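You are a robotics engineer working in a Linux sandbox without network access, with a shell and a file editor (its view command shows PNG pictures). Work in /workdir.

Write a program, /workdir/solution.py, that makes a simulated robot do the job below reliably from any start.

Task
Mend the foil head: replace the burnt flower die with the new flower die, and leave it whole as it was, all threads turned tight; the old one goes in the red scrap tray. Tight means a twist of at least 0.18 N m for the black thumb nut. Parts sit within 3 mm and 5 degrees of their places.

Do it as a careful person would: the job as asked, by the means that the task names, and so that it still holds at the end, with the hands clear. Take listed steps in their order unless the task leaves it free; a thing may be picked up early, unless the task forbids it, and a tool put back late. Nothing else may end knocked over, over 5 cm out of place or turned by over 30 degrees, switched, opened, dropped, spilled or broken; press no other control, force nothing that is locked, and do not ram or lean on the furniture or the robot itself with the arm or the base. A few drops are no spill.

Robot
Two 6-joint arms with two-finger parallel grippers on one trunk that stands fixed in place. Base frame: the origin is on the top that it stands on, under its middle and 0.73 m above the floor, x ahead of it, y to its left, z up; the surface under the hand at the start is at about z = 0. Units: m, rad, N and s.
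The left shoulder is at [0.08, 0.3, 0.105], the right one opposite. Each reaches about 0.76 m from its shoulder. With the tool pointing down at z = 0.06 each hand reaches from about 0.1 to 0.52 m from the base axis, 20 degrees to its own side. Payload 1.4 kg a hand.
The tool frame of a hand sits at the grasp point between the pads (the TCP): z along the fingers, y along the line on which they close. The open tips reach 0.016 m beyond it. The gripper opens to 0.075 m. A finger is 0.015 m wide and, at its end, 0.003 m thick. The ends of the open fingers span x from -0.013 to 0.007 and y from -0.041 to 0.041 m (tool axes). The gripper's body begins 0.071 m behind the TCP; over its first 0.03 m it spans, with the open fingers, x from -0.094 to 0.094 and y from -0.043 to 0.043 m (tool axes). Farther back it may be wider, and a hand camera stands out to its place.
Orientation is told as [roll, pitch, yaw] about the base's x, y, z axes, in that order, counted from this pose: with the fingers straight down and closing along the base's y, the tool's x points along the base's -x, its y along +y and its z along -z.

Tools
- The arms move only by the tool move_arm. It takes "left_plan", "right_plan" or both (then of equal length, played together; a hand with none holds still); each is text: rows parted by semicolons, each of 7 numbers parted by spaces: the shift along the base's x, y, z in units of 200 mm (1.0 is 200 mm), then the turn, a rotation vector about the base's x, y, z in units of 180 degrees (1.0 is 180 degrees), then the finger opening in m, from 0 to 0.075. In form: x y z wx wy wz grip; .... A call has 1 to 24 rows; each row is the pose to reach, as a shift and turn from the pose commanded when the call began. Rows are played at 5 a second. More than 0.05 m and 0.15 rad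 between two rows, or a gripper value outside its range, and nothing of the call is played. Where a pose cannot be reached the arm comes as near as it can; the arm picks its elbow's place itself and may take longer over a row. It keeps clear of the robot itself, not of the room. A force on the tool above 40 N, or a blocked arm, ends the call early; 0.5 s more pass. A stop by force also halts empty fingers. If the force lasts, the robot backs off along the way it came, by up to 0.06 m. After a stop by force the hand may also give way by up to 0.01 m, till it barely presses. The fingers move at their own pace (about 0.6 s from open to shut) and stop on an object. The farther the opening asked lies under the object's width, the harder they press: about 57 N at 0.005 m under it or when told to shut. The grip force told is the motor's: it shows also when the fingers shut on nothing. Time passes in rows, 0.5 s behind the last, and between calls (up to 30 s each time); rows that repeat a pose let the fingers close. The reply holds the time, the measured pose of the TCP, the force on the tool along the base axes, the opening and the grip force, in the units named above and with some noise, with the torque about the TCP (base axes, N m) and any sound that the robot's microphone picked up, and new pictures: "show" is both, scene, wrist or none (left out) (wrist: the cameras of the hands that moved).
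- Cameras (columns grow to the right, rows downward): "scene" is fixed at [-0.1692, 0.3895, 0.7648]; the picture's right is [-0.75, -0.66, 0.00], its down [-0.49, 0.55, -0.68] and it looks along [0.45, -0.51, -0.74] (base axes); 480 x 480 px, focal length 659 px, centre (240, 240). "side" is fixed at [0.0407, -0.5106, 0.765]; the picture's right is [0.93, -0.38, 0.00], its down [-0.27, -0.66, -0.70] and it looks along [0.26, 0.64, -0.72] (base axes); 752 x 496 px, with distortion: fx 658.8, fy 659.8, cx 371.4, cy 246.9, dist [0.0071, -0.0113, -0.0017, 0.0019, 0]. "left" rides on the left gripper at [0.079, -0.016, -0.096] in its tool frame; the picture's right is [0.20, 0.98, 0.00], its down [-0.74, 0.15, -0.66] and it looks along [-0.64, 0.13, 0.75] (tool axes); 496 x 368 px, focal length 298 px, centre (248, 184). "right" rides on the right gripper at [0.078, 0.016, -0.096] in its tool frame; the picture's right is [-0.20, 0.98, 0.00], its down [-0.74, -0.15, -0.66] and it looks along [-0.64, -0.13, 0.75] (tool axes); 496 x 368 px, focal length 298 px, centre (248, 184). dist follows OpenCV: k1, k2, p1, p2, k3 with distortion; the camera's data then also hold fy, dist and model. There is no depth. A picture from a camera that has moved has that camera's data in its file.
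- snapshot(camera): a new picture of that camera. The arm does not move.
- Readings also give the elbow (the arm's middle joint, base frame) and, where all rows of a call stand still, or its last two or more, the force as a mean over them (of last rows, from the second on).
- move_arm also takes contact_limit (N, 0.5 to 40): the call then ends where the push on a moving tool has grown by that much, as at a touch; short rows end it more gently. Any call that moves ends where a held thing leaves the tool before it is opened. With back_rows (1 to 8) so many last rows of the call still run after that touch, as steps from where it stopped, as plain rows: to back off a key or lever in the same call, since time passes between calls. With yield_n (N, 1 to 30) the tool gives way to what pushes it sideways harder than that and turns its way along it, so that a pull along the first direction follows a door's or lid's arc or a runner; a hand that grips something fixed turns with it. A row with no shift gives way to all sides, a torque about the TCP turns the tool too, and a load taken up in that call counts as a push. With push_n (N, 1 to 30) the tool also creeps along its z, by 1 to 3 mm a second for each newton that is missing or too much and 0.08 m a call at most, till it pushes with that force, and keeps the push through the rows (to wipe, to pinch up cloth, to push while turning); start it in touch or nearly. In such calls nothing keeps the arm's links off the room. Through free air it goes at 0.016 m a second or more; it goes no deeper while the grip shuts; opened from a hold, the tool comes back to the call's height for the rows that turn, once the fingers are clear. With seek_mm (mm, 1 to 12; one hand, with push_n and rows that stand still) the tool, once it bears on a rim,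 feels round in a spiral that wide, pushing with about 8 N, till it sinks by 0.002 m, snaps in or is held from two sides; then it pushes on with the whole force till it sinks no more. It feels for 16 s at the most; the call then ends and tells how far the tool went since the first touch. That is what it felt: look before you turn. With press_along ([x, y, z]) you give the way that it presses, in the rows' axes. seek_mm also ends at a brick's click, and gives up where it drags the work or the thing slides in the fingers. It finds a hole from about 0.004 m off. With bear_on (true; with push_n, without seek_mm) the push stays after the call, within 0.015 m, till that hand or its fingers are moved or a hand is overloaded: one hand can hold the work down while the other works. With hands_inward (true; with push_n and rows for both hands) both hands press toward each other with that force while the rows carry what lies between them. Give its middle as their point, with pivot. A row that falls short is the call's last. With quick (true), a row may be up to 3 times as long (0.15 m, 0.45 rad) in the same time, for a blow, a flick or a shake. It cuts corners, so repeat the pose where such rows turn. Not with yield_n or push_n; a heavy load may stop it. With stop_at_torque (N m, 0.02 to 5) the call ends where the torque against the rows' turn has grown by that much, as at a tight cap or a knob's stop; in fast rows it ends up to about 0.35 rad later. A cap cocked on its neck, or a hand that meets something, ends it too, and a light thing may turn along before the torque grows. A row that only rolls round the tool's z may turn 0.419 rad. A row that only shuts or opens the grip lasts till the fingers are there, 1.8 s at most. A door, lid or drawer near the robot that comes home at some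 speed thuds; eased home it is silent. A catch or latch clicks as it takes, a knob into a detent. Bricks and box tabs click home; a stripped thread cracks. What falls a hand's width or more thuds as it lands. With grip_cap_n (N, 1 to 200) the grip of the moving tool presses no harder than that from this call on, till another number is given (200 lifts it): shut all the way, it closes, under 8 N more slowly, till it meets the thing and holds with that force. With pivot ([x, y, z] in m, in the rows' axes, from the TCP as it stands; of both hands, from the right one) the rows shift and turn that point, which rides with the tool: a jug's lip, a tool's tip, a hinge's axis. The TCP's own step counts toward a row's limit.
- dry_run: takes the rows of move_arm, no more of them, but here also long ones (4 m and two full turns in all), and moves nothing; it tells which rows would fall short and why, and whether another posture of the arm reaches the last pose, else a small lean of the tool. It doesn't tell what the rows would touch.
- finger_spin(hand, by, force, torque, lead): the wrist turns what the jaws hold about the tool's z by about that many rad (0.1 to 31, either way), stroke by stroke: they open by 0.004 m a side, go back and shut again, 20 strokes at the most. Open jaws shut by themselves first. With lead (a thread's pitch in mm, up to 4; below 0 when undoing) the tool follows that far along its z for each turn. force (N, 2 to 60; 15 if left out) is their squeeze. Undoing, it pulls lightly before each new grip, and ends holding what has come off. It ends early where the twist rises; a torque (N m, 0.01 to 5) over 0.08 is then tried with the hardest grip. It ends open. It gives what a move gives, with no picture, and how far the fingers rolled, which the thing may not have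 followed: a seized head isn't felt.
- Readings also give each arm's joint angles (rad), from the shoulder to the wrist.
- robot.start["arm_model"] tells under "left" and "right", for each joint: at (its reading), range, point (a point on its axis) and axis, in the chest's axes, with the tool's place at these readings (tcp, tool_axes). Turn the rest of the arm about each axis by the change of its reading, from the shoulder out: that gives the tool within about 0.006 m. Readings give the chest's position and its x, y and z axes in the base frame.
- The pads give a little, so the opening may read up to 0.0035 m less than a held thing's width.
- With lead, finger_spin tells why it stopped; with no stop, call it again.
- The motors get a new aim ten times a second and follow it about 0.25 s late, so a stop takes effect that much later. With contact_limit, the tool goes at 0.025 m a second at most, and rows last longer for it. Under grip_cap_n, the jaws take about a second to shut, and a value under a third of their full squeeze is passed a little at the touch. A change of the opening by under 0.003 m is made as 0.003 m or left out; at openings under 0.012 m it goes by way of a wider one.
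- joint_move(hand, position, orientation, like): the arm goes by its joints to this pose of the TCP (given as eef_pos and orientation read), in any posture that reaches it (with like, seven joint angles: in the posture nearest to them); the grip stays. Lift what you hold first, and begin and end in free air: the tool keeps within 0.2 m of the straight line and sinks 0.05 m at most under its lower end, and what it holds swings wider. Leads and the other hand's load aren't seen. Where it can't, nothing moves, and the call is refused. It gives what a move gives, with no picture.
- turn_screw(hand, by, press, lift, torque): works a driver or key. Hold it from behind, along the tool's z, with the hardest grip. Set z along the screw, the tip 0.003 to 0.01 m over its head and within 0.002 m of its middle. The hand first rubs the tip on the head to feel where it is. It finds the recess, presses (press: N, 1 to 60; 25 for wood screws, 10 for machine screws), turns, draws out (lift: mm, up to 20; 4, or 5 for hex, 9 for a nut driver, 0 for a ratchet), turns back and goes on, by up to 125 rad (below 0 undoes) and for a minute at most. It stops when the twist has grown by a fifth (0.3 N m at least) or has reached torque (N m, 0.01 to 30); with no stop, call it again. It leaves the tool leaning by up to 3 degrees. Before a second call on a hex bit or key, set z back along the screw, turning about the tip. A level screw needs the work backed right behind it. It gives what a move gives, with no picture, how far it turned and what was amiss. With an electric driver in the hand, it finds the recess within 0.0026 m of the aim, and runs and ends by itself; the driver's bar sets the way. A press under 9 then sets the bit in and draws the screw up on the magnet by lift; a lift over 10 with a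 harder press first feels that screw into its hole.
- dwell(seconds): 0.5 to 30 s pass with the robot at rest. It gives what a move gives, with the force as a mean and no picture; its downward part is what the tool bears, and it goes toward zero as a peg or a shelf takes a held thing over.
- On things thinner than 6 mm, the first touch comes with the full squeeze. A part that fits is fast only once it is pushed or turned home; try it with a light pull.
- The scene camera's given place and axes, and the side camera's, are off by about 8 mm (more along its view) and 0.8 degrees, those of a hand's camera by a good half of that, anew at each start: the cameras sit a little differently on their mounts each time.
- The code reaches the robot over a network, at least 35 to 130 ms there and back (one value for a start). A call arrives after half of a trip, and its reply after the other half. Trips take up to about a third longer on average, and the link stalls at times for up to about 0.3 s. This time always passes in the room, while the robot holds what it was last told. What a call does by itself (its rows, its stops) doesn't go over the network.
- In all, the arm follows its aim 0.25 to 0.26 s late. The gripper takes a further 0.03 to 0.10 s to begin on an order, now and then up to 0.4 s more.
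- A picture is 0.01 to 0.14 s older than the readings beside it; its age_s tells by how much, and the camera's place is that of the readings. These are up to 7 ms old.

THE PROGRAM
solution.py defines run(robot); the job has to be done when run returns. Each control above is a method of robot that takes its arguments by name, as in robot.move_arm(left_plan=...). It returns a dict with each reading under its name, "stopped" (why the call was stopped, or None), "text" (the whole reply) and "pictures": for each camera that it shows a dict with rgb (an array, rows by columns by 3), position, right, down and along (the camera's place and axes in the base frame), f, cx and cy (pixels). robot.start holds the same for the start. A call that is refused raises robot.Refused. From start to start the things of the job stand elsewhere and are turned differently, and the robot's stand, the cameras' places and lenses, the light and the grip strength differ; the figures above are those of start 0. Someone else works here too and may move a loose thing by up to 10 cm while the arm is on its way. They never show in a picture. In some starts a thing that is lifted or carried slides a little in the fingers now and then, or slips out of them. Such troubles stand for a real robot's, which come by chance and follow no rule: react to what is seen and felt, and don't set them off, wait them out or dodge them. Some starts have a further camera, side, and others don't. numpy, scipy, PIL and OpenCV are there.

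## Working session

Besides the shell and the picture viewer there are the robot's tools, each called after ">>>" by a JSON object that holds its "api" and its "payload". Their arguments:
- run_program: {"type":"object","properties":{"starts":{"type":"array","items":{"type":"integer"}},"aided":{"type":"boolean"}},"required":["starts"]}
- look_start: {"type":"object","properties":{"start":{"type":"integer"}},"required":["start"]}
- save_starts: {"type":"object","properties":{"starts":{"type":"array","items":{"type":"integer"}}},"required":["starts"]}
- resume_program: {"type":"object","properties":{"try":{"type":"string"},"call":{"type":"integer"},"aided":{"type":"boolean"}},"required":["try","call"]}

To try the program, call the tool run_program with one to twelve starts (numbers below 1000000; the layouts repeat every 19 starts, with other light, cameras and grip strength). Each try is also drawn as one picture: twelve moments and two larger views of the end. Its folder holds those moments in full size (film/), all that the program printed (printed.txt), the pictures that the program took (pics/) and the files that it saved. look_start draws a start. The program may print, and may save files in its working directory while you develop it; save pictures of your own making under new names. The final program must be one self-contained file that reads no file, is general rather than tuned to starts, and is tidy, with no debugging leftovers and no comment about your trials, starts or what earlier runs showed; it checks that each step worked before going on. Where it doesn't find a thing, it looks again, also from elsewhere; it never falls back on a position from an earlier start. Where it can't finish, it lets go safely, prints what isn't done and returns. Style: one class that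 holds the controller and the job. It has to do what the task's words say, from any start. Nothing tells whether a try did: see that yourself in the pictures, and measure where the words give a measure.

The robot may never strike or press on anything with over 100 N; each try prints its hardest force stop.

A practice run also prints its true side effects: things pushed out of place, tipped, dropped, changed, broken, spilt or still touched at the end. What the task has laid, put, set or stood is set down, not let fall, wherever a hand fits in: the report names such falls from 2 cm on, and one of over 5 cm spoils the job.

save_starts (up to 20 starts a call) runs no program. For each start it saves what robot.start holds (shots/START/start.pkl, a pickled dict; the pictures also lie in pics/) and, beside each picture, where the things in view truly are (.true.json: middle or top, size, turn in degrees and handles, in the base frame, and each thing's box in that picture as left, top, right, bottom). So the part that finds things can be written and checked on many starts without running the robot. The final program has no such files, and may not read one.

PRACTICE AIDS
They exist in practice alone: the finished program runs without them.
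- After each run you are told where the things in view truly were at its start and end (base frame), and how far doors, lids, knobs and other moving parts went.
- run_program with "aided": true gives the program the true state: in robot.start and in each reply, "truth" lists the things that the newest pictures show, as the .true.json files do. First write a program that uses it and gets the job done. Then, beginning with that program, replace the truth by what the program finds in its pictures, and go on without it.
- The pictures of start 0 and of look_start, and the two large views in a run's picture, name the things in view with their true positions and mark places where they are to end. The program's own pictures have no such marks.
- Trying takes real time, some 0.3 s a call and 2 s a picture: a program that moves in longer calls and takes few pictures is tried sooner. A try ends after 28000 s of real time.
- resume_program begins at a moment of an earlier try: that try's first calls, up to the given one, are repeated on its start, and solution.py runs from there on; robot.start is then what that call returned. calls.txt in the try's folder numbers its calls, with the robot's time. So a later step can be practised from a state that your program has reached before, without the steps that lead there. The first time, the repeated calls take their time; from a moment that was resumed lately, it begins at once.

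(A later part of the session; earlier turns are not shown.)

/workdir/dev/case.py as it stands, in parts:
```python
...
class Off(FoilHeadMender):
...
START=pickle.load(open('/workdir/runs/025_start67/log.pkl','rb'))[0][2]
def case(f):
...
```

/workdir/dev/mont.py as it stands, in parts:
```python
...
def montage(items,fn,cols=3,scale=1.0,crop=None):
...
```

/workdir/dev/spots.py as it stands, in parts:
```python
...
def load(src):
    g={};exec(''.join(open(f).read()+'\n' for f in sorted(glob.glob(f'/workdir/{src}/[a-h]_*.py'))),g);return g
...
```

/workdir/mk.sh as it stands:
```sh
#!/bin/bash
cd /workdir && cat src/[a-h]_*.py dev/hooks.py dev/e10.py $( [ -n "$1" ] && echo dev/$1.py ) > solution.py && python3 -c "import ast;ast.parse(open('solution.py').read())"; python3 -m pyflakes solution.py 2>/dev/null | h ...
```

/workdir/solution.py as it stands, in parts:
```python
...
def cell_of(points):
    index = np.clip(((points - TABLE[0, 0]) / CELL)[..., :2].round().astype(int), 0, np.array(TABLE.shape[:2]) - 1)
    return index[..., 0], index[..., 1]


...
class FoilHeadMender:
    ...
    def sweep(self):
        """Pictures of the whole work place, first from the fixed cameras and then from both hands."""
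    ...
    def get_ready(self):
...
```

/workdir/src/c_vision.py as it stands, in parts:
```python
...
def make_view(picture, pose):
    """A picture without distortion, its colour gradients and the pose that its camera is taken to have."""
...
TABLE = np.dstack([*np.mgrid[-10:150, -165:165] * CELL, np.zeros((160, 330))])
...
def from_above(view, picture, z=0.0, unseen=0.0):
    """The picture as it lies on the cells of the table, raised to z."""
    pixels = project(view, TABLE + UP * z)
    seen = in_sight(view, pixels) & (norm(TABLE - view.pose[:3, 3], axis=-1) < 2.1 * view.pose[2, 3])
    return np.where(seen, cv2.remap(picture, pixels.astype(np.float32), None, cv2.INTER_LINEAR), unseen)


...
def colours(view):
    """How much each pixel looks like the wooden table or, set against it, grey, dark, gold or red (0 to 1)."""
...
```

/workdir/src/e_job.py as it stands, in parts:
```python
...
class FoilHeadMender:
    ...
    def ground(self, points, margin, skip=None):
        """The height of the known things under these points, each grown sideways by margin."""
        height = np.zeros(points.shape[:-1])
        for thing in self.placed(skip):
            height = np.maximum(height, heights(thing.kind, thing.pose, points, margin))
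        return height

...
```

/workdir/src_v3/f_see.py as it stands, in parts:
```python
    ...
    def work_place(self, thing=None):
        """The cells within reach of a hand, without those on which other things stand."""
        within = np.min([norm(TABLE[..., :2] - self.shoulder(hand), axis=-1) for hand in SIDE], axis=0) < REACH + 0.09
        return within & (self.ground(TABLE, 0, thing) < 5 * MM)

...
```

View /tmp/m1.png

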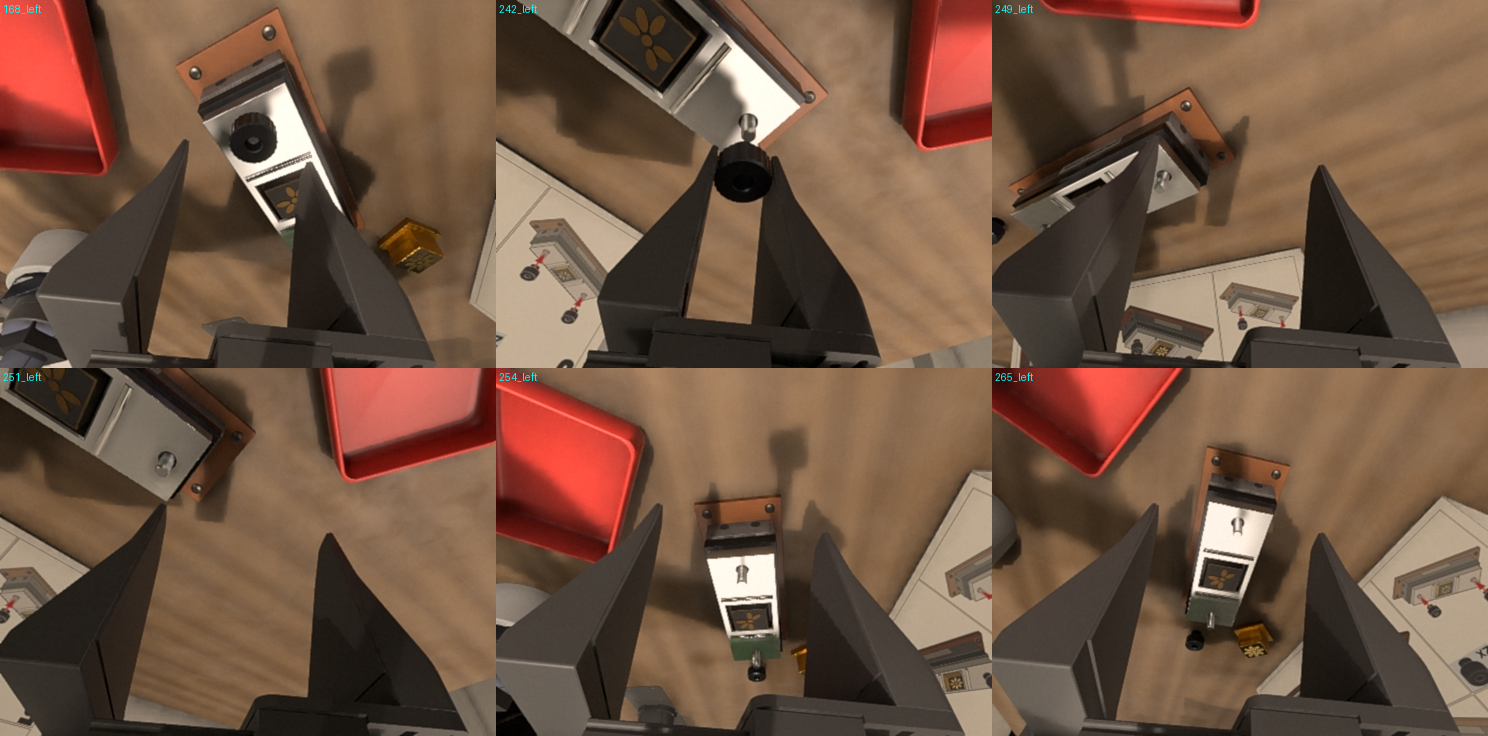

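View /tmp/m2.png

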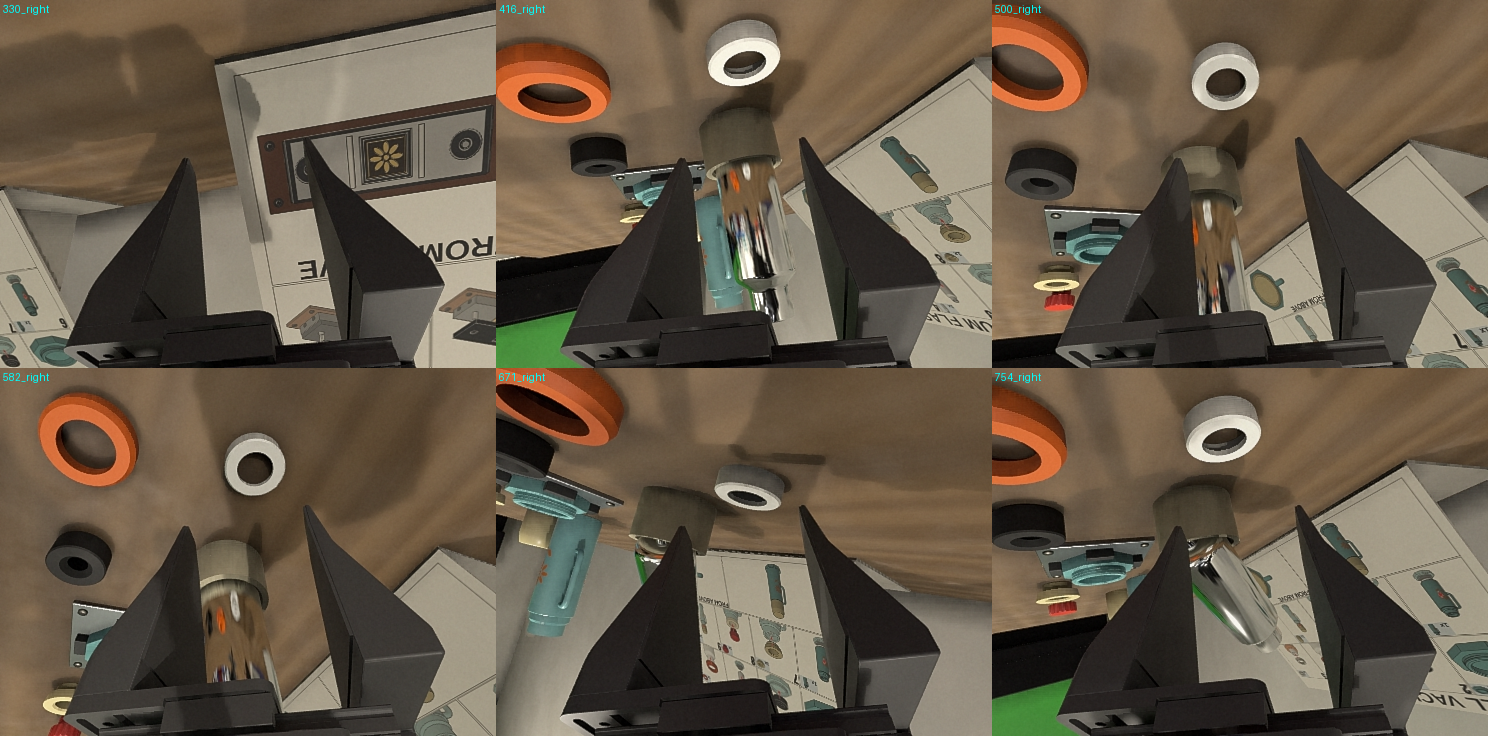

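View /tmp/m3.png

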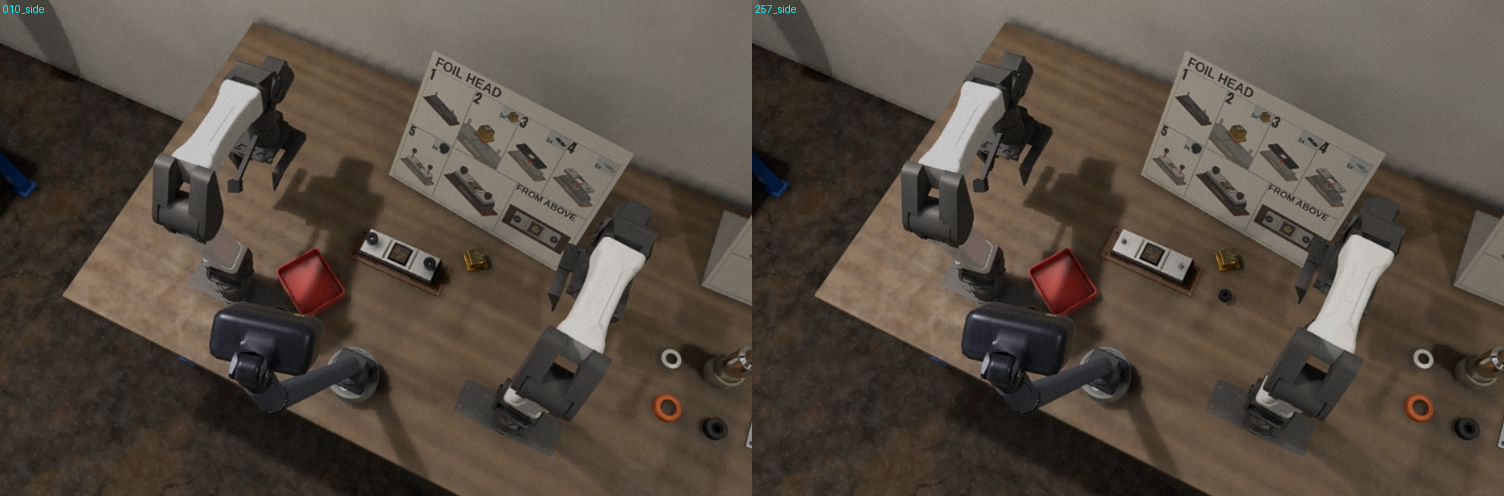

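```bash
cd /workdir && for f in runs/*/printed.txt; do if grep -q "slipped" $f; then echo "$(dirname $f | cut -d/ -f2): $(grep -o '[a-z]* [a-z]* [a-z]* slipped' $f | tr '\n' ';') => $(grep -o '^Done\|^Given up[^.]*' $f | tail -1)"; fi; done; echo; cat dev/hooks.py dev/e10.py dev/e12.py dev/lib.py dev/final.py dev/p.py; ls runs/*/log.pkl | wc -l; df -h /workdir | tail -1
```

```text
013_start2: the foil guide slipped; => 
014_start0: the die frame slipped; => 
021_start36:  die frame slipped; => 
023_start59: the thumb nut slipped; => Done
023_start61: the thumb nut slipped; => Given up, as something is in the way of the left hand
023_start63: the thumb nut slipped;the foil guide slipped; => Done
024_start65:  foil guide slipped; new die slipped; => 
036_start77: second thumb nut slipped; => 
036_start78:  die frame slipped; => 
038_start103: first thumb nut slipped; => 
038_start80:  foil guide slipped; => 
038_start93: first thumb nut slipped; => 
040_start93: second thumb nut slipped; new die slipped; => 
041_start130: the foil guide slipped; => Done
046_start159: first thumb nut slipped; => Given up, as the first thumb nut lay where the right hand could not grip it
048_start170: second thumb nut slipped; => Given up, as the second thumb nut is not where it was



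# ======== development hooks
import pickle, traceback, time as _time
MD=np.array([1e3,1e3,1e3,57.3,57.3,57.3])
def draw(view,items,sc=2,gamma=.7):
    im=cv2.resize((255*(view.rgb/255.)**gamma).astype(np.uint8),None,fx=sc,fy=sc,interpolation=cv2.INTER_CUBIC)
    for j,(m,T) in enumerate(items):
        _,uv,_=visible_edges(view,m,T,[it for i,it in enumerate(items) if i!=j])
        for u,v in (uv+.5)*sc-.5: cv2.circle(im,(int(round(u*4)),int(round(v*4))),3,[(0,255,0),(255,0,255),(0,255,255)][j%3],-1,cv2.LINE_AA,2)
    return im
class Dev(FoilHeadMender):
    def __init__(s,robot):
        s.log=[('start',{},robot.start)];s.out=open('notes.txt','w');s.views={};s.last={};s.nshow=0;super().__init__(robot)
    def call(s,control,**k):
        o=super().call(control,**k);s.log.append((control,k,o))
        if control not in('snapshot','dry_run'):
            h=k.get('hand') or ('left' if 'left_plan' in k else 'right')
            extra=[l for l in o['text'].split('\n') if not l.startswith(('left_','right_','chest','t:','stops so far','stopped')) and 'joints allow' not in l]
            if extra or o['stopped']: s.note('  !',control,h,o['stopped'],extra)
        return o
    def look(s,*a,**k):
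        v=super().look(*a,**k);s.views[len(s.log)-1]=(v.pose,getattr(v,'tool',None),np.packbits(v.open));return v
    def note(s,*a):
        def f(x):
            if isinstance(x,np.ndarray): return '['+' '.join('%.1f'%v for v in x.ravel())+']'
            return '%.3g'%x if isinstance(x,(float,np.floating)) else str(x)
        print(len(s.log)-1,*map(f,a),file=s.out,flush=True)
    def state(s,h,tag=''):
        r=s.reading;T=s.believed(h)
        s.note(tag,h,'t',int(r['t']),T[:3,3]*1e3,'yaw',np.degrees(yaw_of(T)),'tilt',np.degrees(T[:2,2]),'F',np.array(r[h+'_wrist_force']),'gap',r[h+'_finger_gap']*1e3,r[h+'_finger_force'])
    def show(s,view,items):
        n=len(s.log)-1;s.nshow=s.nshow+1 if s.last.get('show')==n else 0;s.last['show']=n
        cv2.imwrite('v%03d%s.jpg'%(n,'abcdefghijklmnopqrstuvwxyz'[s.nshow%26] if s.nshow else ''),draw(view,items)[...,::-1])
    def true(s,name):
        for n,k,o in s.log[::-1]:
            l=[t for t in o.get('truth') or [] if name in t['name'] and 'centre' in t]
            if l: return l
        return []
    def tell(s,part):
        name={'new die':'new flower','burnt die':'burnt','first thumb nut':'thumb nut','second thumb nut':'thumb nut'}.get(part.name,part.name)
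        s.note('   truth',[(t['centre'],t['yaw'],t['tilt']) for t in s.true(name)])
    def examine(s,thing,near,views):
        T=[s.head,s.tray,*s.parts];n=len(s.log)-1
        name={'new die':'new flower','burnt die':'burnt','first thumb nut':'thumb nut','second thumb nut':'thumb nut'}.get(thing.name,thing.name)
        tr=[t for c,k,o in s.log[-8:] for t in o.get('truth') or [] if name in t['name'] and 'centre' in t]
        pickle.dump(dict(things=[(t.pose,t.where) for t in T],which=[t is thing for t in T].index(True),near=near,leeway=s.leeway,truth=tr,
            views=[(v.rgb,v.pose,v.focal,v.centre,v.open,v.hand,v.tool,v.read) for v in views]),open('case%03d.pkl'%n,'wb'))
        return super().examine(thing,near,views)
    def save(s):
        pickle.dump(s.log,open('log.pkl','wb'));pickle.dump(s.views,open('views.pkl','wb'))
    def find_things(s):
        super().find_things()
        np.save('leeway.npy',s.leeway);import resource;s.note('peak MB',resource.getrusage(resource.RUSAGE_SELF).ru_maxrss//1024)
        for t,n in ((s.head,'guide'),(s.tray,'tray'),(s.new_die,'new flower')):
            tr=s.true(n)
            if tr: s.note('init',t.name,(t.pose[:2,3]-tr[0]['centre'][:2])*1e3,np.degrees(wrap(yaw_of(t.pose)-np.radians(tr[0]['yaw']),2*np.pi/t.kind.turns)))
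    def get_ready(s):
        super().get_ready()
        s.note('spots',[(p.name,(p.spot[:2,3]*1e3).round().tolist(),round(np.degrees(yaw_of(p.spot)))) for p in s.parts if p.spot is not None])
def run(robot):
    d=Dev(robot)
    try: d.mend()
    except Exception: d.note(traceback.format_exc());print(traceback.format_exc()[-200:])
    finally: d.save()
def run(robot):
    d=Dev(robot)
    import io,contextlib
    buf=io.StringIO()
    try:
        with contextlib.redirect_stdout(buf): d.mend()
        print(buf.getvalue().replace('Mishap: the','').replace('\n',' ')[:200].split(': the head is')[0])
    except Exception: d.note(traceback.format_exc());print(traceback.format_exc()[-200:])
    finally:
        import resource;d.note("peak MB",resource.getrusage(resource.RUSAGE_SELF).ru_maxrss//1024);d.save()
import glob,pickle,sys
for f in sorted(glob.glob('/workdir/src/[a-d]_*.py')): exec(open(f).read())
sys.path.insert(0,'/workdir/dev')
from mont import montage
def load(run): return pickle.load(open(f'/workdir/runs/{run}/log.pkl','rb'))
def pic(log,i): return list(log[i][2]['pictures'].items())[0]
def draw(view,items,sc=2,gamma=.7):
    im=cv2.resize((255*(view.rgb/255.)**gamma).astype(np.uint8),None,fx=sc,fy=sc,interpolation=cv2.INTER_CUBIC)
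    for j,(m,T) in enumerate(items):
        _,uv,_=visible_edges(view,m,T,[it for i,it in enumerate(items) if i!=j])
        for u,v in (uv+.5)*sc-.5: cv2.circle(im,(int(round(u*4)),int(round(v*4))),3,[(0,255,0),(255,0,255),(0,255,255)][j%3],-1,cv2.LINE_AA,2)
    return im
def rect(view,T,origin,ex,ey,w,h,res=8,gamma=.6,grid=5):
    u,v=np.meshgrid((np.arange(int(w*res))+.5)/res-w/2,h/2-(np.arange(int(h*res))+.5)/res)
    P=(np.array(origin,float)+u[...,None]*ex+v[...,None]*ey)*MM
    px=project(view,apply(T,P)).astype(np.float32)
    im=cv2.remap((255*(view.rgb/255.)**gamma).astype(np.uint8),px,None,cv2.INTER_CUBIC)
    for a in range(-200,200,grid):
        for b in range(-200,200,grid):
            cv2.circle(im,(int((a+w/2)*res),int((h/2-b)*res)),2 if a%10==0 and b%10==0 else 1,(0,255,0) if (a or b) else (255,0,0),-1)
    return im
def views(run):
    log=load(run);out={}
    for i,(pose,tool,op) in pickle.load(open(f'/workdir/runs/{run}/views.pkl','rb')).items():
        v=make_view(pic(log,i)[1],pose);v.tool=tool;v.open=op if op.ndim==2 else np.unpackbits(op).reshape(v.open.shape);out[i]=v
    return out
def truth_at(log,i,name):
    for n,k,o in log[i::-1]:
        l=[t for t in o.get('truth') or [] if name in t['name'] and 'centre' in t]
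        if l: return l
    return []
def world_shift(run):
    m=re.search(r'init foil head \[(\S+) (\S+)\] (\S+)',open(f'/workdir/runs/{run}/notes.txt').read())
    return np.array([float(m[1]),float(m[2]),0])*MM
import glob,re,ast
text=''.join(open(f).read().rstrip('\n')+'\n'+('\n' if f.split('/')[-1][0] in 'efg' else '\n\n') for f in sorted(glob.glob('/workdir/src/[a-h]_*.py')))
lines=[l for l in text.split('\n') if not re.match(r'\s*self\.(note|show|tell|state)\(',l)]
text='\n'.join(lines)
text=re.sub(r'\n{4,}','\n\n\n',text).rstrip('\n')+'\n\n\ndef run(robot):\n    FoilHeadMender(robot).mend()\n'
ast.parse(text)
open('/workdir/solution.py','w').write(text)
print(len(text.split('\n')),'lines; longest',max(map(len,text.split('\n'))))
import re
def sub(f,a,b,n=1):
    s=open(f).read()
    assert a in s,(f,a)
    open(f,'w').write(s.replace(a,b,n))
def cut(f,start,end,new=''):
    s=open(f).read()
    i=s.index(start);j=s.index(end,i)
    open(f,'w').write(s[:i]+new+s[j:])
143
/dev/vda        252G   19G   64G  23% /
```

```bash
cd /workdir && cat dev/replay.py dev/case.py dev/ev.sh dev/e11.py dev/e13.py dev/e14.py dev/again.py dev/mkstate.py; ls runs | awk -F_ '{print $1}' | uniq -c | tr '\n' ' '; for r in runs/0{3,4}*; do [ -f $r/log.pkl ] && echo -n "$(basename $r) "; done
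```

```text
import pickle,os,sys
class Fake:
    class Refused(Exception): pass
    def __init__(s,log): s.log=log;s.i=0;s.start=log[0][2]
    def __getattr__(s,name):
        def f(**k):
            s.i+=1
            assert s.log[s.i][0]==name,(s.i,name,s.log[s.i][0])
            return s.log[s.i][2]
        return f
def replay(run,source=None,patch=None):
    log=pickle.load(open(f'/workdir/runs/{run}/log.pkl','rb'))
    g={'__name__':'sol'};exec(open(source or f'/workdir/runs/{run}/solution.py').read(),g)
    os.makedirs('/tmp/rp',exist_ok=True);os.chdir('/tmp/rp')
    views={}
    look=g['Job'].look
    def spy(s,*a,**k):
        v=look(s,*a,**k);views[len(s.log)-1]=v;v.job=s;return v
    g['Job'].look=spy;g['Dev'].save=lambda s:None
    if patch: patch(g)
    g['run'](Fake(log))
    return views
import glob,pickle,sys,os,time
for f in sorted(glob.glob('/workdir/src/[a-d]_*.py')): exec(open(f).read())
exec(''.join(open(f).read()+'\n' for f in sorted(glob.glob('/workdir/src/[e-h]_*.py'))))
exec(open('/workdir/dev/hooks.py').read())
sys.path.insert(0,'/workdir/dev')
from mont import montage
class Off(FoilHeadMender):
    def note(s,*a): s.notes.append(a)
    def show(s,*a): pass
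    def tell(s,*a): pass
    def learn(s,*a): pass
START=pickle.load(open('/workdir/runs/025_start67/log.pkl','rb'))[0][2]
def case(f):
    c=pickle.load(open(f,'rb'));s=Off(Record(start=START));s.notes=[]
    T=[s.head,s.tray,*s.parts]
    for t,(p,w) in zip(T,c['things']): t.pose,t.where=p,w
    s.leeway=c['leeway'];vs=[]
    for rgb,pose,focal,centre,op,hand,tool,read in c['views']:
        v=make_view(dict(rgb=rgb,f=focal[0],cx=centre[0]+.5,cy=centre[1]+.5),pose);v.open=op.copy();v.hand,v.tool,v.read=hand,tool,read;vs.append(v)
    thing=T[c['which']];tr=c['truth']
    if thing.kind is NUT:
        o=[n for n in s.nuts if n is not thing][0];tr=[t for t in tr if norm(np.array(t['centre'][:2])-o.pose[:2,3])>.022]
    m=re.search(r'init foil head \[(\S+) (\S+)\]',open(os.path.dirname(f)+'/notes.txt').read())
    true=Record(centre=np.array(tr[-1]['centre'])+np.array([float(m[1]),float(m[2]),0])*MM,tilt=tr[-1]['tilt'],yaw=tr[-1]['yaw']) if tr else None
    return s,thing,c['near'],vs,true
def judge(thing,pose,true):
    if true is None: return 'none'
    d=norm(apply(pose,UP*thing.kind.height/2)-true.centre)*1e3;dt=np.degrees(tilt_of(pose))-true.tilt
    return '%s d%.0f dt%.0f'%('ok' if d<7 and abs(dt)<12 else 'WRONG',d,dt)
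if __name__=='__main__':
    for pat in sys.argv[1:]:
        for f in sorted(glob.glob('/workdir/runs/'+pat)):
            s,thing,near,vs,true=case(f);t0=time.time();b=s.examine(thing,near,vs)
            print(f[14:-4],thing.name,true and ((true.centre*1e3).round().tolist(),true.tilt,'off %d'%(norm(true.centre[:2]-near[:2,3])*1e3)),'->',*(['%.2f'%b.score,b.witnesses,judge(thing,b.pose,true)] if b.score>0 else ['nothing']),'%.0fs'%(time.time()-t0),flush=True)
#!/bin/bash
grep -E "STEP|DROP|DRAG|LANDED|RESULT|grasp_for|TROUBLE|examined|truth|  ! |Trace|Error" /workdir/runs/$1/notes.txt | grep -v "slipped out" | sed -E 's/move_arm //; s/ +/ /g' | cut -c1-${2:-130} | awk '{k=$0; sub(/^[0-9]+ /,"",k); if(k!=p) print; p=k}'
class Drop(Dev):
    """practice only: lets each part go once on its way, to exercise the recovery"""
    def __init__(s,robot):
        super().__init__(robot);s.rng=np.random.default_rng(int(abs(robot.start['left_eef_pos'][0])*1e6)+SEED);s.done=set();s.step=None
    def persist(s,step,*part):
        s.step=(step.__name__,id(part[0]) if part else 0);s.note('STEP',step.__name__,*[p.name for p in part]);return super().persist(step,*part)
    def follow(s,hand,poses,**o):
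        arm=s.arms[hand]
        if arm.held and s.step not in s.done and len(poses)>5 and apart(poses[0],poses[-1])>.04 and arm.held.name in WHICH:
            s.done.add(s.step)
            if s.rng.random()<CHANCE:
                k=s.rng.integers(1,len(poses));super().follow(hand,poses[:k])
                s.note('DROP',arm.held.name,s.held_pose(hand)[:3,3]*1e3)
                rows=[s.command_for(hand,p)[0] for p in (poses[k:]+[poses[-1]]*2)[:2]]
                arm.grip=min(.075,arm.held.kind.width+.012);s.play(hand,rows if s.rng.random()<.5 else [arm.command]*2);arm.grip=0.0
                s.play(hand,[arm.command]*2)
        return super().follow(hand,poses,**o)
    def tell(s,part):
        for c in s.fixed_cameras: s.call('snapshot',camera=c)
        super().tell(part)
def run(robot):
    d=Drop(robot)
    import builtins,io,contextlib
    buf=io.StringIO()
    try:
        with contextlib.redirect_stdout(buf): d.mend()
        print(buf.getvalue().count('Mishap'),'mishaps;',buf.getvalue().split('\n')[-2][:90])
    except Exception: d.note(traceback.format_exc());print(traceback.format_exc()[-200:])
    finally: d.save()
SEED=0;CHANCE=1.0;WHICH=('first thumb nut','second thumb nut','die frame','foil guide','new die','burnt die')
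class Brk(Dev):
    def brk(s,hand,nut,tag):
        s.reach_nut(hand,nut,-.3);T=[]
        for roll in np.arange(-.28,.5,.035):
            s.play(hand,[s.command_for(hand,s.nut_grasp(hand,nut,roll))[0]]*3);T.append(-s.reading[hand+'_torque'][2])
        s.note('BRK',tag,np.array(T)*10);s.set_grip(hand,NUT_OPENING);s.move(hand,raised(s.believed(hand),.04))
    def mend(s):
        s.get_ready()
        for nut in s.nuts:
            hand=s.use(s.nearest_hand(nut.pose));s.brk(hand,nut,'as found');s.tell(nut)
            s.reach_nut(hand,nut,STROKE);s.roll_over_nut(hand,nut,STROKE);s.set_grip(hand,NUT_OPENING);s.roll_over_nut(hand,nut,-STROKE);s.close_on(hand,nut);s.roll_over_nut(hand,nut,STROKE)
            s.screw_down(hand,nut);s.check_seated(hand,nut);s.brk(hand,nut,'after mine');s.brk(hand,nut,'loose')
def run(robot):
    d=Brk(robot)
    try: d.mend()
    except Exception: d.note(traceback.format_exc());print(traceback.format_exc()[-200:])
    finally: d.save()
class Loop(Dev):
    """practice only: drops one kind of part again and again, to exercise the recovery"""
    def truth_now(s,part):
        for c in s.fixed_cameras: s.call('snapshot',camera=c)
        name={'new die':'new flower','burnt die':'burnt','first thumb nut':'thumb nut','second thumb nut':'thumb nut'}.get(part.name,part.name)
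        for n,k,o in s.log[:-4:-1]:
            l=[t for t in o.get('truth') or [] if name in t['name'] and 'centre' in t]
            if part.kind is NUT: l=[t for t in l if norm(np.array(t['centre'])-(s.seat_of(s.nuts[1])[:3,3]+UP*.011))>.012]
            if l: return l[0]
    def grasp_for(s,hand,part):
        g=super().grasp_for(hand,part)
        if tilt_of(part.pose)>.15: s.note('  grasp_for',hand,'part tilt',np.degrees(tilt_of(part.pose)),'lean',180-np.degrees(tilt_of(g)),'left',180-np.degrees(tilt_of(inv(g)@part.pose)),'roll',s.roll_of(hand,g),'r',s.radius(hand,g))
        return g
    def drop(s,part):
        s.persist(s.lay_aside,part);hand=s.grip(s.nearest_hand(part.pose),part);arm=s.arms[hand];rng=s.rng
        seat=s.seat_of(part)
        while True:
            p=seat[:2,3]+rng.normal(size=2)*SPREAD
            goal=flat((*p,0),yaw_of(seat)+rng.normal()*.3)
            if .18<s.radius(hand,goal)<.42 and s.leeway[cell_of(goal[:3,3])]>.05 and p[0]<seat[0,3]+.02: break
        over=s.ground(apply(goal,part.kind.hull),.015).max()
        z=max(s.entry_of(part)+.012 if rng.random()<.7 else 0,over+.015)
        s.travel(hand,s.tool_for(hand,at_height(goal,z)))
        s.note('DROP',part.name,s.held_pose(hand)[:3,3]*1e3)
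        arm.grip=min(.075,part.kind.width+.012);step=np.r_[rng.normal(size=2)*.008,0,0,0,0]
        s.play(hand,[nudge(arm.command,step),nudge(arm.command,2*step)]);arm.grip=0.0
        try: s.play(hand,[arm.command]*2)
        except RuntimeError: pass
        if arm.held: s.part_with(hand,'lost')
    def mend(s):
        s.rng=np.random.default_rng(int(abs(s.robot.start['left_eef_pos'][0])*1e6)+SEED)
        s.persist(s.get_ready)
        part=dict(nut=s.nuts[0],die=s.new_die,old=s.old_die,frame=s.frame,guide=s.guide)[WHICH]
        for p in dict(nut=[s.nuts[0]],die=[],guide=[*s.nuts,s.guide],frame=[*s.nuts,s.guide,s.frame],old=[*s.nuts,s.guide,s.frame,s.old_die])[WHICH]: s.persist(s.lay_aside,p)
        s.res=[]
        for k in range(COUNT):
            try: s.drop(part);s.recover()
            except RuntimeError as e: s.note('TROUBLE in drop',e);s.res.append('x');s.recover();s.persist(s.lay_aside,part);continue
            t=s.truth_now(part);s.note('LANDED',t and (t['centre'],t['tilt']));n=len(s.log)
            try: s.persist(s.lay_aside,part);ok=True
            except RuntimeError as e: ok=False
            if ok: s.park(s.nearest_hand(part.pose))
            u=s.truth_now(part);ok=ok and (u is None or (u['tilt']<5 or u['tilt']>175 and part.kind.turns==2 and (part.flipped or part is s.frame)) and u['centre'][2]<part.kind.height/2+.002)
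            s.note('RESULT',ok,len(s.log)-n,u and (u['centre'],u['tilt']))
            s.res.append('%s:%s%d'%(t and int(t['tilt']),'' if ok else 'FAIL',len(s.log)-n))
            if u is None and t is None or u and (u['centre'][2]<-.1 or not ok and s.res[-2:][0].count('FAIL') and len(s.res)>1): break
            if not ok: s.recover();s.locate(part)
def run(robot):
    d=Loop(robot);d.res=[]
    import io,contextlib
    try:
        with contextlib.redirect_stdout(io.StringIO()): d.mend()
    except Exception: d.note(traceback.format_exc());print(traceback.format_exc()[-200:])
    finally: print(*d.res);d.save()
SEED=4;WHICH='die';COUNT=6;SPREAD=(.035,.045)
import sys,numpy as np,base64,zlib
L=np.load('/workdir/runs/%s/leeway.npy'%sys.argv[1])
open('/workdir/dev/e16.py','w').write(open('/workdir/dev/e16base.py').read()+'SIGN=1;LEEWAY=%r\n'%base64.b64encode(zlib.compress(np.clip(np.round(L/.004),-127,127).astype(np.int8).tobytes())))
"""usage: mkstate.py RUN CALL STEPINDEX -> dev/e19.py, which goes on from that call with the state the program had"""
import pickle,os,sys,zlib,base64,numpy as np
run,N,step=sys.argv[1],int(sys.argv[2]),int(sys.argv[3])
log=pickle.load(open(f'/workdir/runs/{run}/log.pkl','rb'))
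class Stop(BaseException): pass
class Fake:
    class Refused(Exception): pass
    def __init__(s): s.i=0;s.start=log[0][2]
    def __getattr__(s,name):
        def f(**k):
            if s.i==N: raise Stop
            s.i+=1;assert log[s.i][0]==name,(s.i,name,log[s.i][0]);return log[s.i][2]
        return f
g={'__name__':'sol'};exec(open(f'/workdir/runs/{run}/solution.py').read(),g)
os.makedirs('/tmp/rp',exist_ok=True);os.chdir('/tmp/rp')
d=g['Dev'](Fake())
try: d.mend()
except Stop: pass
T=[d.head,d.tray,*d.parts]
st=dict(things=[{k:getattr(t,k) for k in('pose','where','spot','gripped','tried','flipped')} for t in T],leeway=d.leeway.astype(np.float16),
  arms={h:{k:v for k,v in vars(a).items() if k!='held'} for h,a in d.arms.items()},held={h:[t is a.held for t in T].index(True) if a.held else None for h,a in d.arms.items()})
open('/workdir/dev/e19.py','w').write('''import zlib,base64
def run(robot):
    st=pickle.loads(zlib.decompress(base64.b64decode(STATE)))
    d=Dev(robot);T=[d.head,d.tray,*d.parts];d.leeway=st['leeway'].astype(float)
    for t,v in zip(T,st['things']): vars(t).update(v)
    for h,a in d.arms.items(): vars(a).update(st['arms'][h]);a.held=None if st['held'][h] is None else T[st['held'][h]]
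    persist=d.persist;n=[0]
    def some(step,*part):
        n[0]+=1
        if n[0]-1==%d: d.note('STEP',step.__name__);persist(step,*part)
    d.persist=some
    try: d.mend()
    except Exception: d.note(traceback.format_exc());print(traceback.format_exc()[-200:])
    finally: d.save()
STATE=%r
'''%(step,base64.b64encode(zlib.compress(pickle.dumps(st)))))
print([(t.name,t.where) for t in T])
      1 002       8 003       2 004       1 005       1 006       1 007       1 008       1 009       1 010       4 011       2 012       1 013       6 014       4 015       1 016       2 017       8 018       2 019       4 020      10 021       1 022      12 023       4 024       4 025       4 026       2 027       3 028       6 029       6 030       1 031       1 032       4 033       4 034       4 035      12 036       1 037       8 038       1 039       8 040      12 041       2 042       1 043       1 044       8 045      10 046       1 047      10 048 030_start58 030_start62 030_start63 030_start64 030_start65 030_start66 031_start62 032_start66 033_start67 033_start68 033_start73 033_start74 034_start69 034_start70 034_start71 034_start72 035_start69 035_start70 035_start71 035_start72 036_start75 036_start76 036_start77 036_start78 036_start79 036_start80 036_start81 036_start82 036_start83 036_start84 036_start85 036_start86 038_start103 038_start122 038_start80 038_start84 038_start91 038_start93 038_start97 038_start99 040_start108 040_start111 040_start113 040_start114 040_start116 040_start123 040_start91 040_start93 042_start132 042_start135 043_start135 045_start132 045_start136 045_start139 045_start141 045_start142 045_start145 045_start147 045_start150 
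```

```bash
cd /workdir && cat > dev/firstviews.py <<'E'
"""replays a dev run up to the end of find_things; keeps its views"""
import pickle,os,sys,numpy as np
class Stop(BaseException): pass
def go(run):
    log=pickle.load(open(f'/workdir/runs/{run}/log.pkl','rb'))
    class Fake:
        class Refused(Exception): pass
        def __init__(s): s.i=0;s.start=log[0][2]
        def __getattr__(s,name):
            def f(**k):
                s.i+=1;assert log[s.i][0]==name,(s.i,name,log[s.i][0]);return log[s.i][2]
            return f
    g={'__name__':'sol'};exec(open(f'/workdir/runs/{run}/solution.py').read(),g)
    os.makedirs('/tmp/rp',exist_ok=True);os.chdir('/tmp/rp')
    d=g['Dev'](Fake());V=[];sweep=d.sweep;ft=d.find_things
    def sw():
        for v in sweep(): V.append(v);yield v
    def f(): ft();raise Stop
    d.sweep=sw;d.find_things=f
    try: d.get_ready()
    except Stop: pass
    pickle.dump(dict(things=[(t.pose,t.where) for t in [d.head,d.tray,*d.parts]],leeway=d.leeway,
        views=[(v.rgb,v.pose,v.focal,v.centre,v.open,v.hand) for v in V]),open(f'/workdir/runs/{run}/first.pkl','wb'))
for r in sys.argv[1:]:
    try: go(r);print(r,'ok',flush=True)
    except Exception as e: print(r,'ERR',repr(e)[:100],flush=True)
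E
nproc; ls runs | grep -E '^(045|040|036)_' | OMP_NUM_THREADS=1 xargs -P 3 -n 3 python3 dev/firstviews.py 2>&1 | tr '\n' ' '; echo; for r in runs/*; do n=$(ls $r/case*.pkl 2>/dev/null | wc -l); [ $n -gt 0 ] && echo -n "$(basename $r):$n "; done
```

```text
2
036_start78 ok 036_start75 ok 036_start81 ok 036_start79 ok 036_start82 ok 036_start76 ok 036_start83 ok 036_start77 ok 036_start80 ok 036_start84 ok 040_start114 ok 040_start108 ok 040_start116 ok 040_start111 ok 036_start85 ok 040_start123 ok 040_start113 ok 036_start86 ok 040_start91 ok 045_start136 ok 045_start142 ok 040_start93 ok 045_start139 ok 045_start145 ok 045_start132 ok 045_start141 ok 045_start147 ok 045_start150 ok 
024_start60:1 024_start63:1 024_start65:2 025_start67:5 025_start68:3 025_start69:4 025_start70:2 026_start71:2 026_start72:3 026_start73:23 026_start74:10 027_start72:3 028_start71:4 028_start72:4 028_start73:4 029_start57:15 029_start58:36 029_start59:62 029_start60:29 029_start61:24 029_start62:9 030_start58:120 030_start62:15 030_start63:18 030_start64:45 030_start65:20 030_start66:30 031_start62:7 032_start66:7 033_start67:9 033_start68:7 033_start73:3 033_start74:8 034_start69:18 034_start70:3 034_start71:20 034_start72:14 035_start69:14 035_start70:53 035_start71:37 035_start72:15 036_start77:4 036_start78:1 036_start80:3 036_start81:1 036_start82:1 036_start83:2 036_start84:6 038_start103:1 038_start80:1 038_start93:1 038_start99:1 040_start111:1 040_start113:1 040_start93:4 042_start135:6 043_start135:2 
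```

```bash
cd /workdir && cat > dev/bare.py <<'E'
exec(open('/workdir/dev/case.py').read().split("if __name__")[0])
def first(run):
    c=pickle.load(open(f'/workdir/runs/{run}/first.pkl','rb'));s=Off(Record(start=START));s.notes=[]
    for t,(p,w) in zip([s.head,s.tray,*s.parts],c['things']): t.pose,t.where=p,w
    s.leeway=c['leeway'];vs=[]
    for rgb,pose,focal,centre,op,hand in c['views']:
        v=make_view(dict(rgb=rgb,f=focal[0],cx=centre[0]+.5,cy=centre[1]+.5),pose);v.open=op.copy();v.hand=hand;vs.append(v)
    return s,vs
if __name__=='__main__':
    ims=[]
    for run in sys.argv[1:]:
        s,vs=first(run)
        W=np.array([from_above(v,colours(v)['wood'],unseen=-1) for v in vs]);seen=W>=0
        w=np.array([norm(TABLE-v.pose[:3,3],axis=-1)**-2 for v in vs])*seen
        vote=(w*W).sum(0)/(w.sum(0)+1e-9)
        H=np.array([v.hand is not None for v in vs])
        E=np.array([cv2.erode(np.maximum(x,0),np.ones((3,3))) for x in W])
        m1=np.where(seen[H].any(0),E[H].max(0),E[~H].max(0))
        work=s.work_place()
        for lab,m in (('leeway',(s.leeway>-.005)*1.),('hand',m1),('vote',vote)):
            im=np.dstack([m,m*(.6+.4*work),m*(.6+.4*work)]);im[s.ground(TABLE,0)>0]=(0,.5,1)
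            ims.append((run+' '+lab,cv2.resize((im[::-1,::-1]*255).astype(np.uint8),None,fx=1.5,fy=1.5,interpolation=cv2.INTER_NEAREST)))
    montage(ims,'/tmp/m.png',3)
E
python3 dev/bare.py 045_start132 045_start136 045_start145 045_start150 036_start75
```

```text
(no output)
```

View /tmp/m.png

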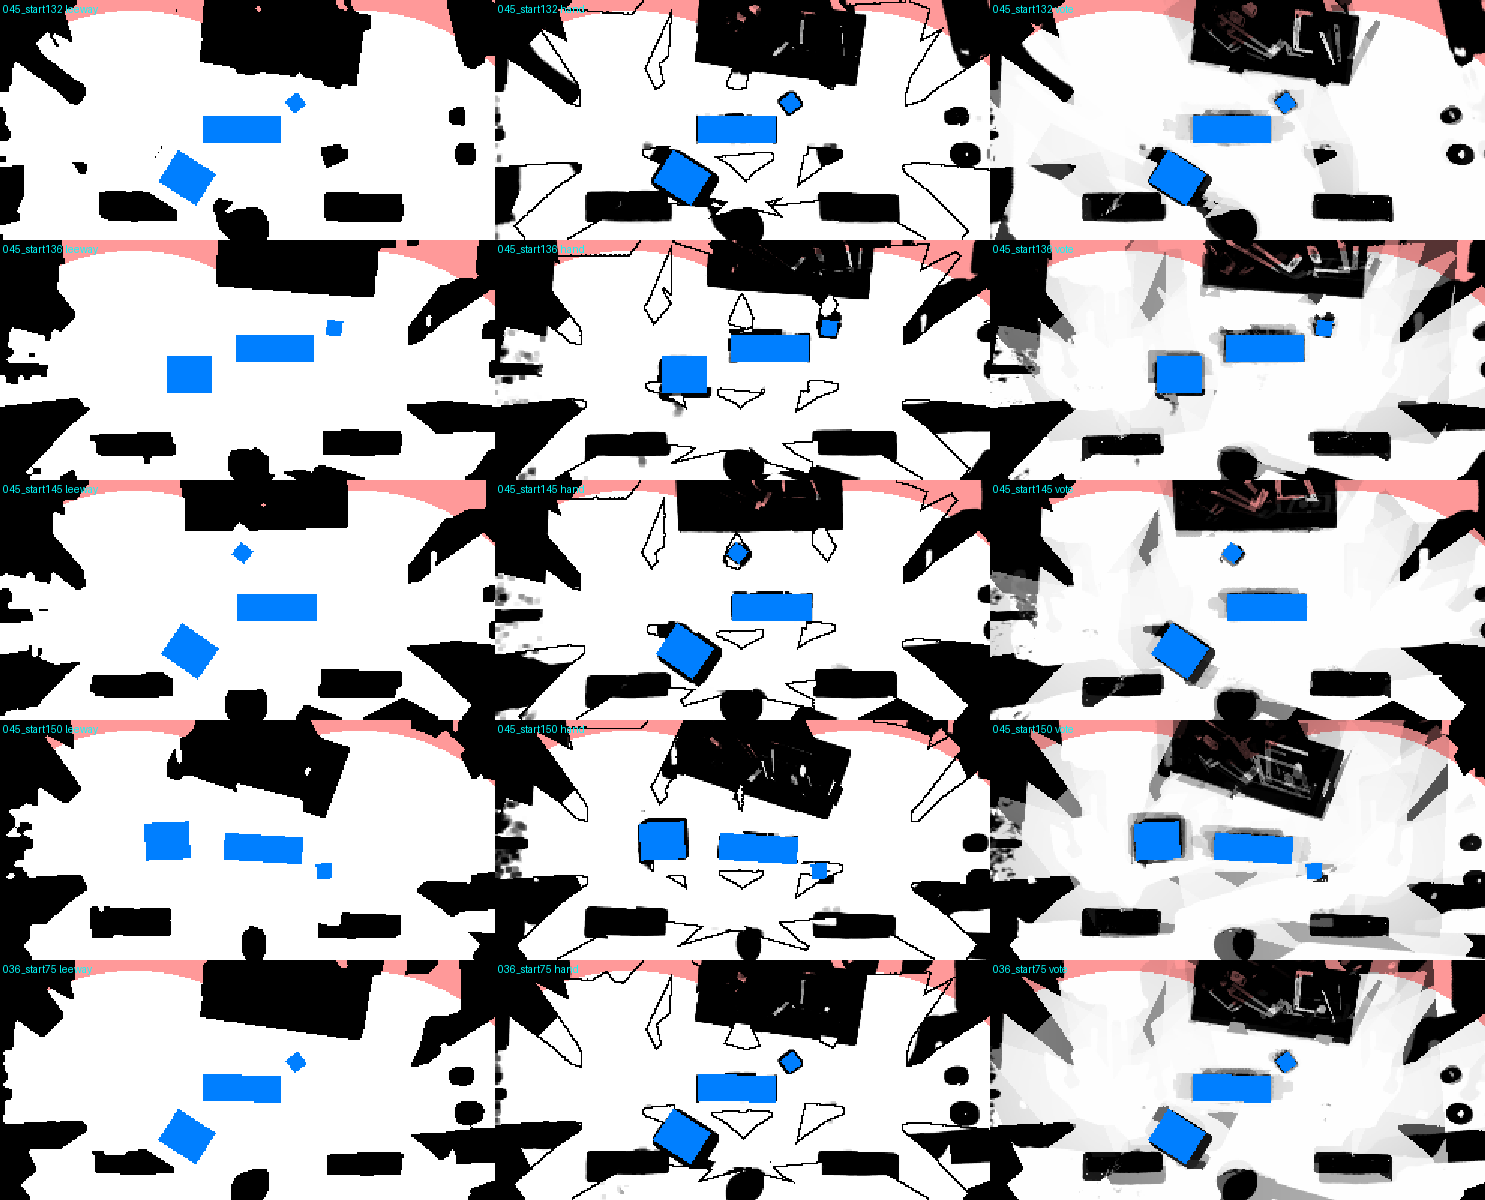

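```bash
cd /workdir && ./mk.sh e12 && grep -c . solution.py
```

```text
1602
```

>>> {"api": "run_program", "payload": {"starts": [170], "aided": true}}

```text
start 170: the program ran to its end; ended at 1599 s after 605 calls; force stops 0; side effects: none; picture: runs/049_start170/film.png
truly, at the start (base frame, m): new flower die middle [0.33, -0.122, 0.016], turned 37.0 degrees; black die frame middle [0.26, 0.02, 0.029], turned -90.0 degrees; silver foil guide middle [0.26, 0.02, 0.04], turned -90.0 degrees; black thumb nut middle [0.26, 0.084, 0.055], turned -90.0 degrees; black thumb nut middle [0.26, -0.044, 0.055], turned -90.0 degrees; burnt flower die middle [0.26, 0.02, 0.032], turned -90.0 degrees; scrap top [0.133, 0.163, 0.004], turned -122.0 degrees; white mouth seal middle [0.3, -0.545, 0.006], turned 90.0 degrees; foil head leaflet middle [0.504, -0.093, 0.133], turned -98.0 degrees; orange shoulder ring middle [0.205, -0.565, 0.007], turned 90.0 degrees; red scrap tray middle [0.133, 0.163, 0.015], turned -122.0 degrees; silvered glass liner middle [0.315, -0.64, 0.078], turned 90.0 degrees; black liner cushion middle [0.205, -0.655, 0.01], turned 90.0 degrees
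truly, at the end (base frame, m): new flower die middle [0.26, 0.02, 0.032], turned 90.0 degrees; black die frame middle [0.26, 0.02, 0.029], turned -90.0 degrees; silver foil guide middle [0.26, 0.02, 0.04], turned -90.0 degrees; black thumb nut middle [0.26, 0.084, 0.055], turned -41.0 degrees; black thumb nut middle [0.26, -0.044, 0.055], turned 23.0 degrees; burnt flower die middle [0.134, 0.162, 0.02], turned -33.0 degrees; scrap top [0.132, 0.163, 0.004], turned -122.0 degrees; red scrap tray middle [0.132, 0.163, 0.015], turned -122.0 degrees; white mouth seal middle [0.3, -0.545, 0.006], turned 90.0 degrees; orange shoulder ring middle [0.205, -0.565, 0.007], turned 90.0 degrees; foil head leaflet middle [0.504, -0.093, 0.133], turned -98.0 degrees; silvered glass liner middle [0.315, -0.64, 0.078], turned 90.0 degrees; black liner cushion middle [0.205, -0.655, 0.01], turned 90.0 degrees
 foil guide slipped out of the fingers.  foil guide slipped out of the fingers.  first thumb nut is not where it was. Done
```

```bash
cd /workdir && cp dev/final_v3.py solution.py && python3 dev/firstviews.py 049_start170 && python3 dev/bare.py 049_start170 040_start93 040_start111 036_start78 && python3 - <<'E'
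exec(open('/workdir/dev/bare.py').read().split("if __name__")[0])
s,vs=first('049_start170')
print((s.leeway[cell_of(np.array([[(x,y,0) for y in np.arange(-.58,-.50,.008)] for x in np.arange(.27,.34,.008)]))]*1e3).round())
E
grep -n "examined\|not where\|truth" runs/049_start170/notes.txt | tail -12 | cut -c1-200
```

```text
049_start170 ok
190:344    truth [([0.26, 0.02, 0.029], -90.0, 0)]
210:368 examined foil guide 227 10 1.06 3 [356.9 212.2 4.0] 1.06
212:368    truth [([0.359, 0.218, 0.006], -68.0, 0)]
232:391 examined foil guide 2489 31 0.794 3 [257.4 10.4 32.4] 1.46
234:391    truth [([0.26, 0.02, 0.04], -90.0, 0)]
240:398 TROUBLE the first thumb nut is not where it was
248:407 examined first thumb nut 5 15 0.848 2 [284.9 -273.6 3.7] 2.76
249:407    truth [([0.282, 0.323, 0.011], -36.0, 0), ([0.289, -0.259, 0.011], -81.0, 0)]
267:428    truth [([0.282, 0.323, 0.011], -36.0, 0), ([0.261, -0.043, 0.074], 54.0, 0)]
287:500    truth [([0.282, 0.323, 0.011], -36.0, 0), ([0.26, -0.044, 0.055], 23.0, 0)]
307:524    truth [([0.258, 0.084, 0.077], -8.0, 0), ([0.26, -0.044, 0.055], 23.0, 0)]
327:601    truth [([0.26, 0.084, 0.055], -41.0, 0), ([0.26, -0.044, 0.055], 23.0, 0)]Traceback (most recent call last):
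  File "<stdin>", line 1, in <module>
  File "<string>", line 1
    exec(open('/workdir/dev/case.py').read().split("
                                                   ^
SyntaxError: unterminated string literal (detected at line 1)
```

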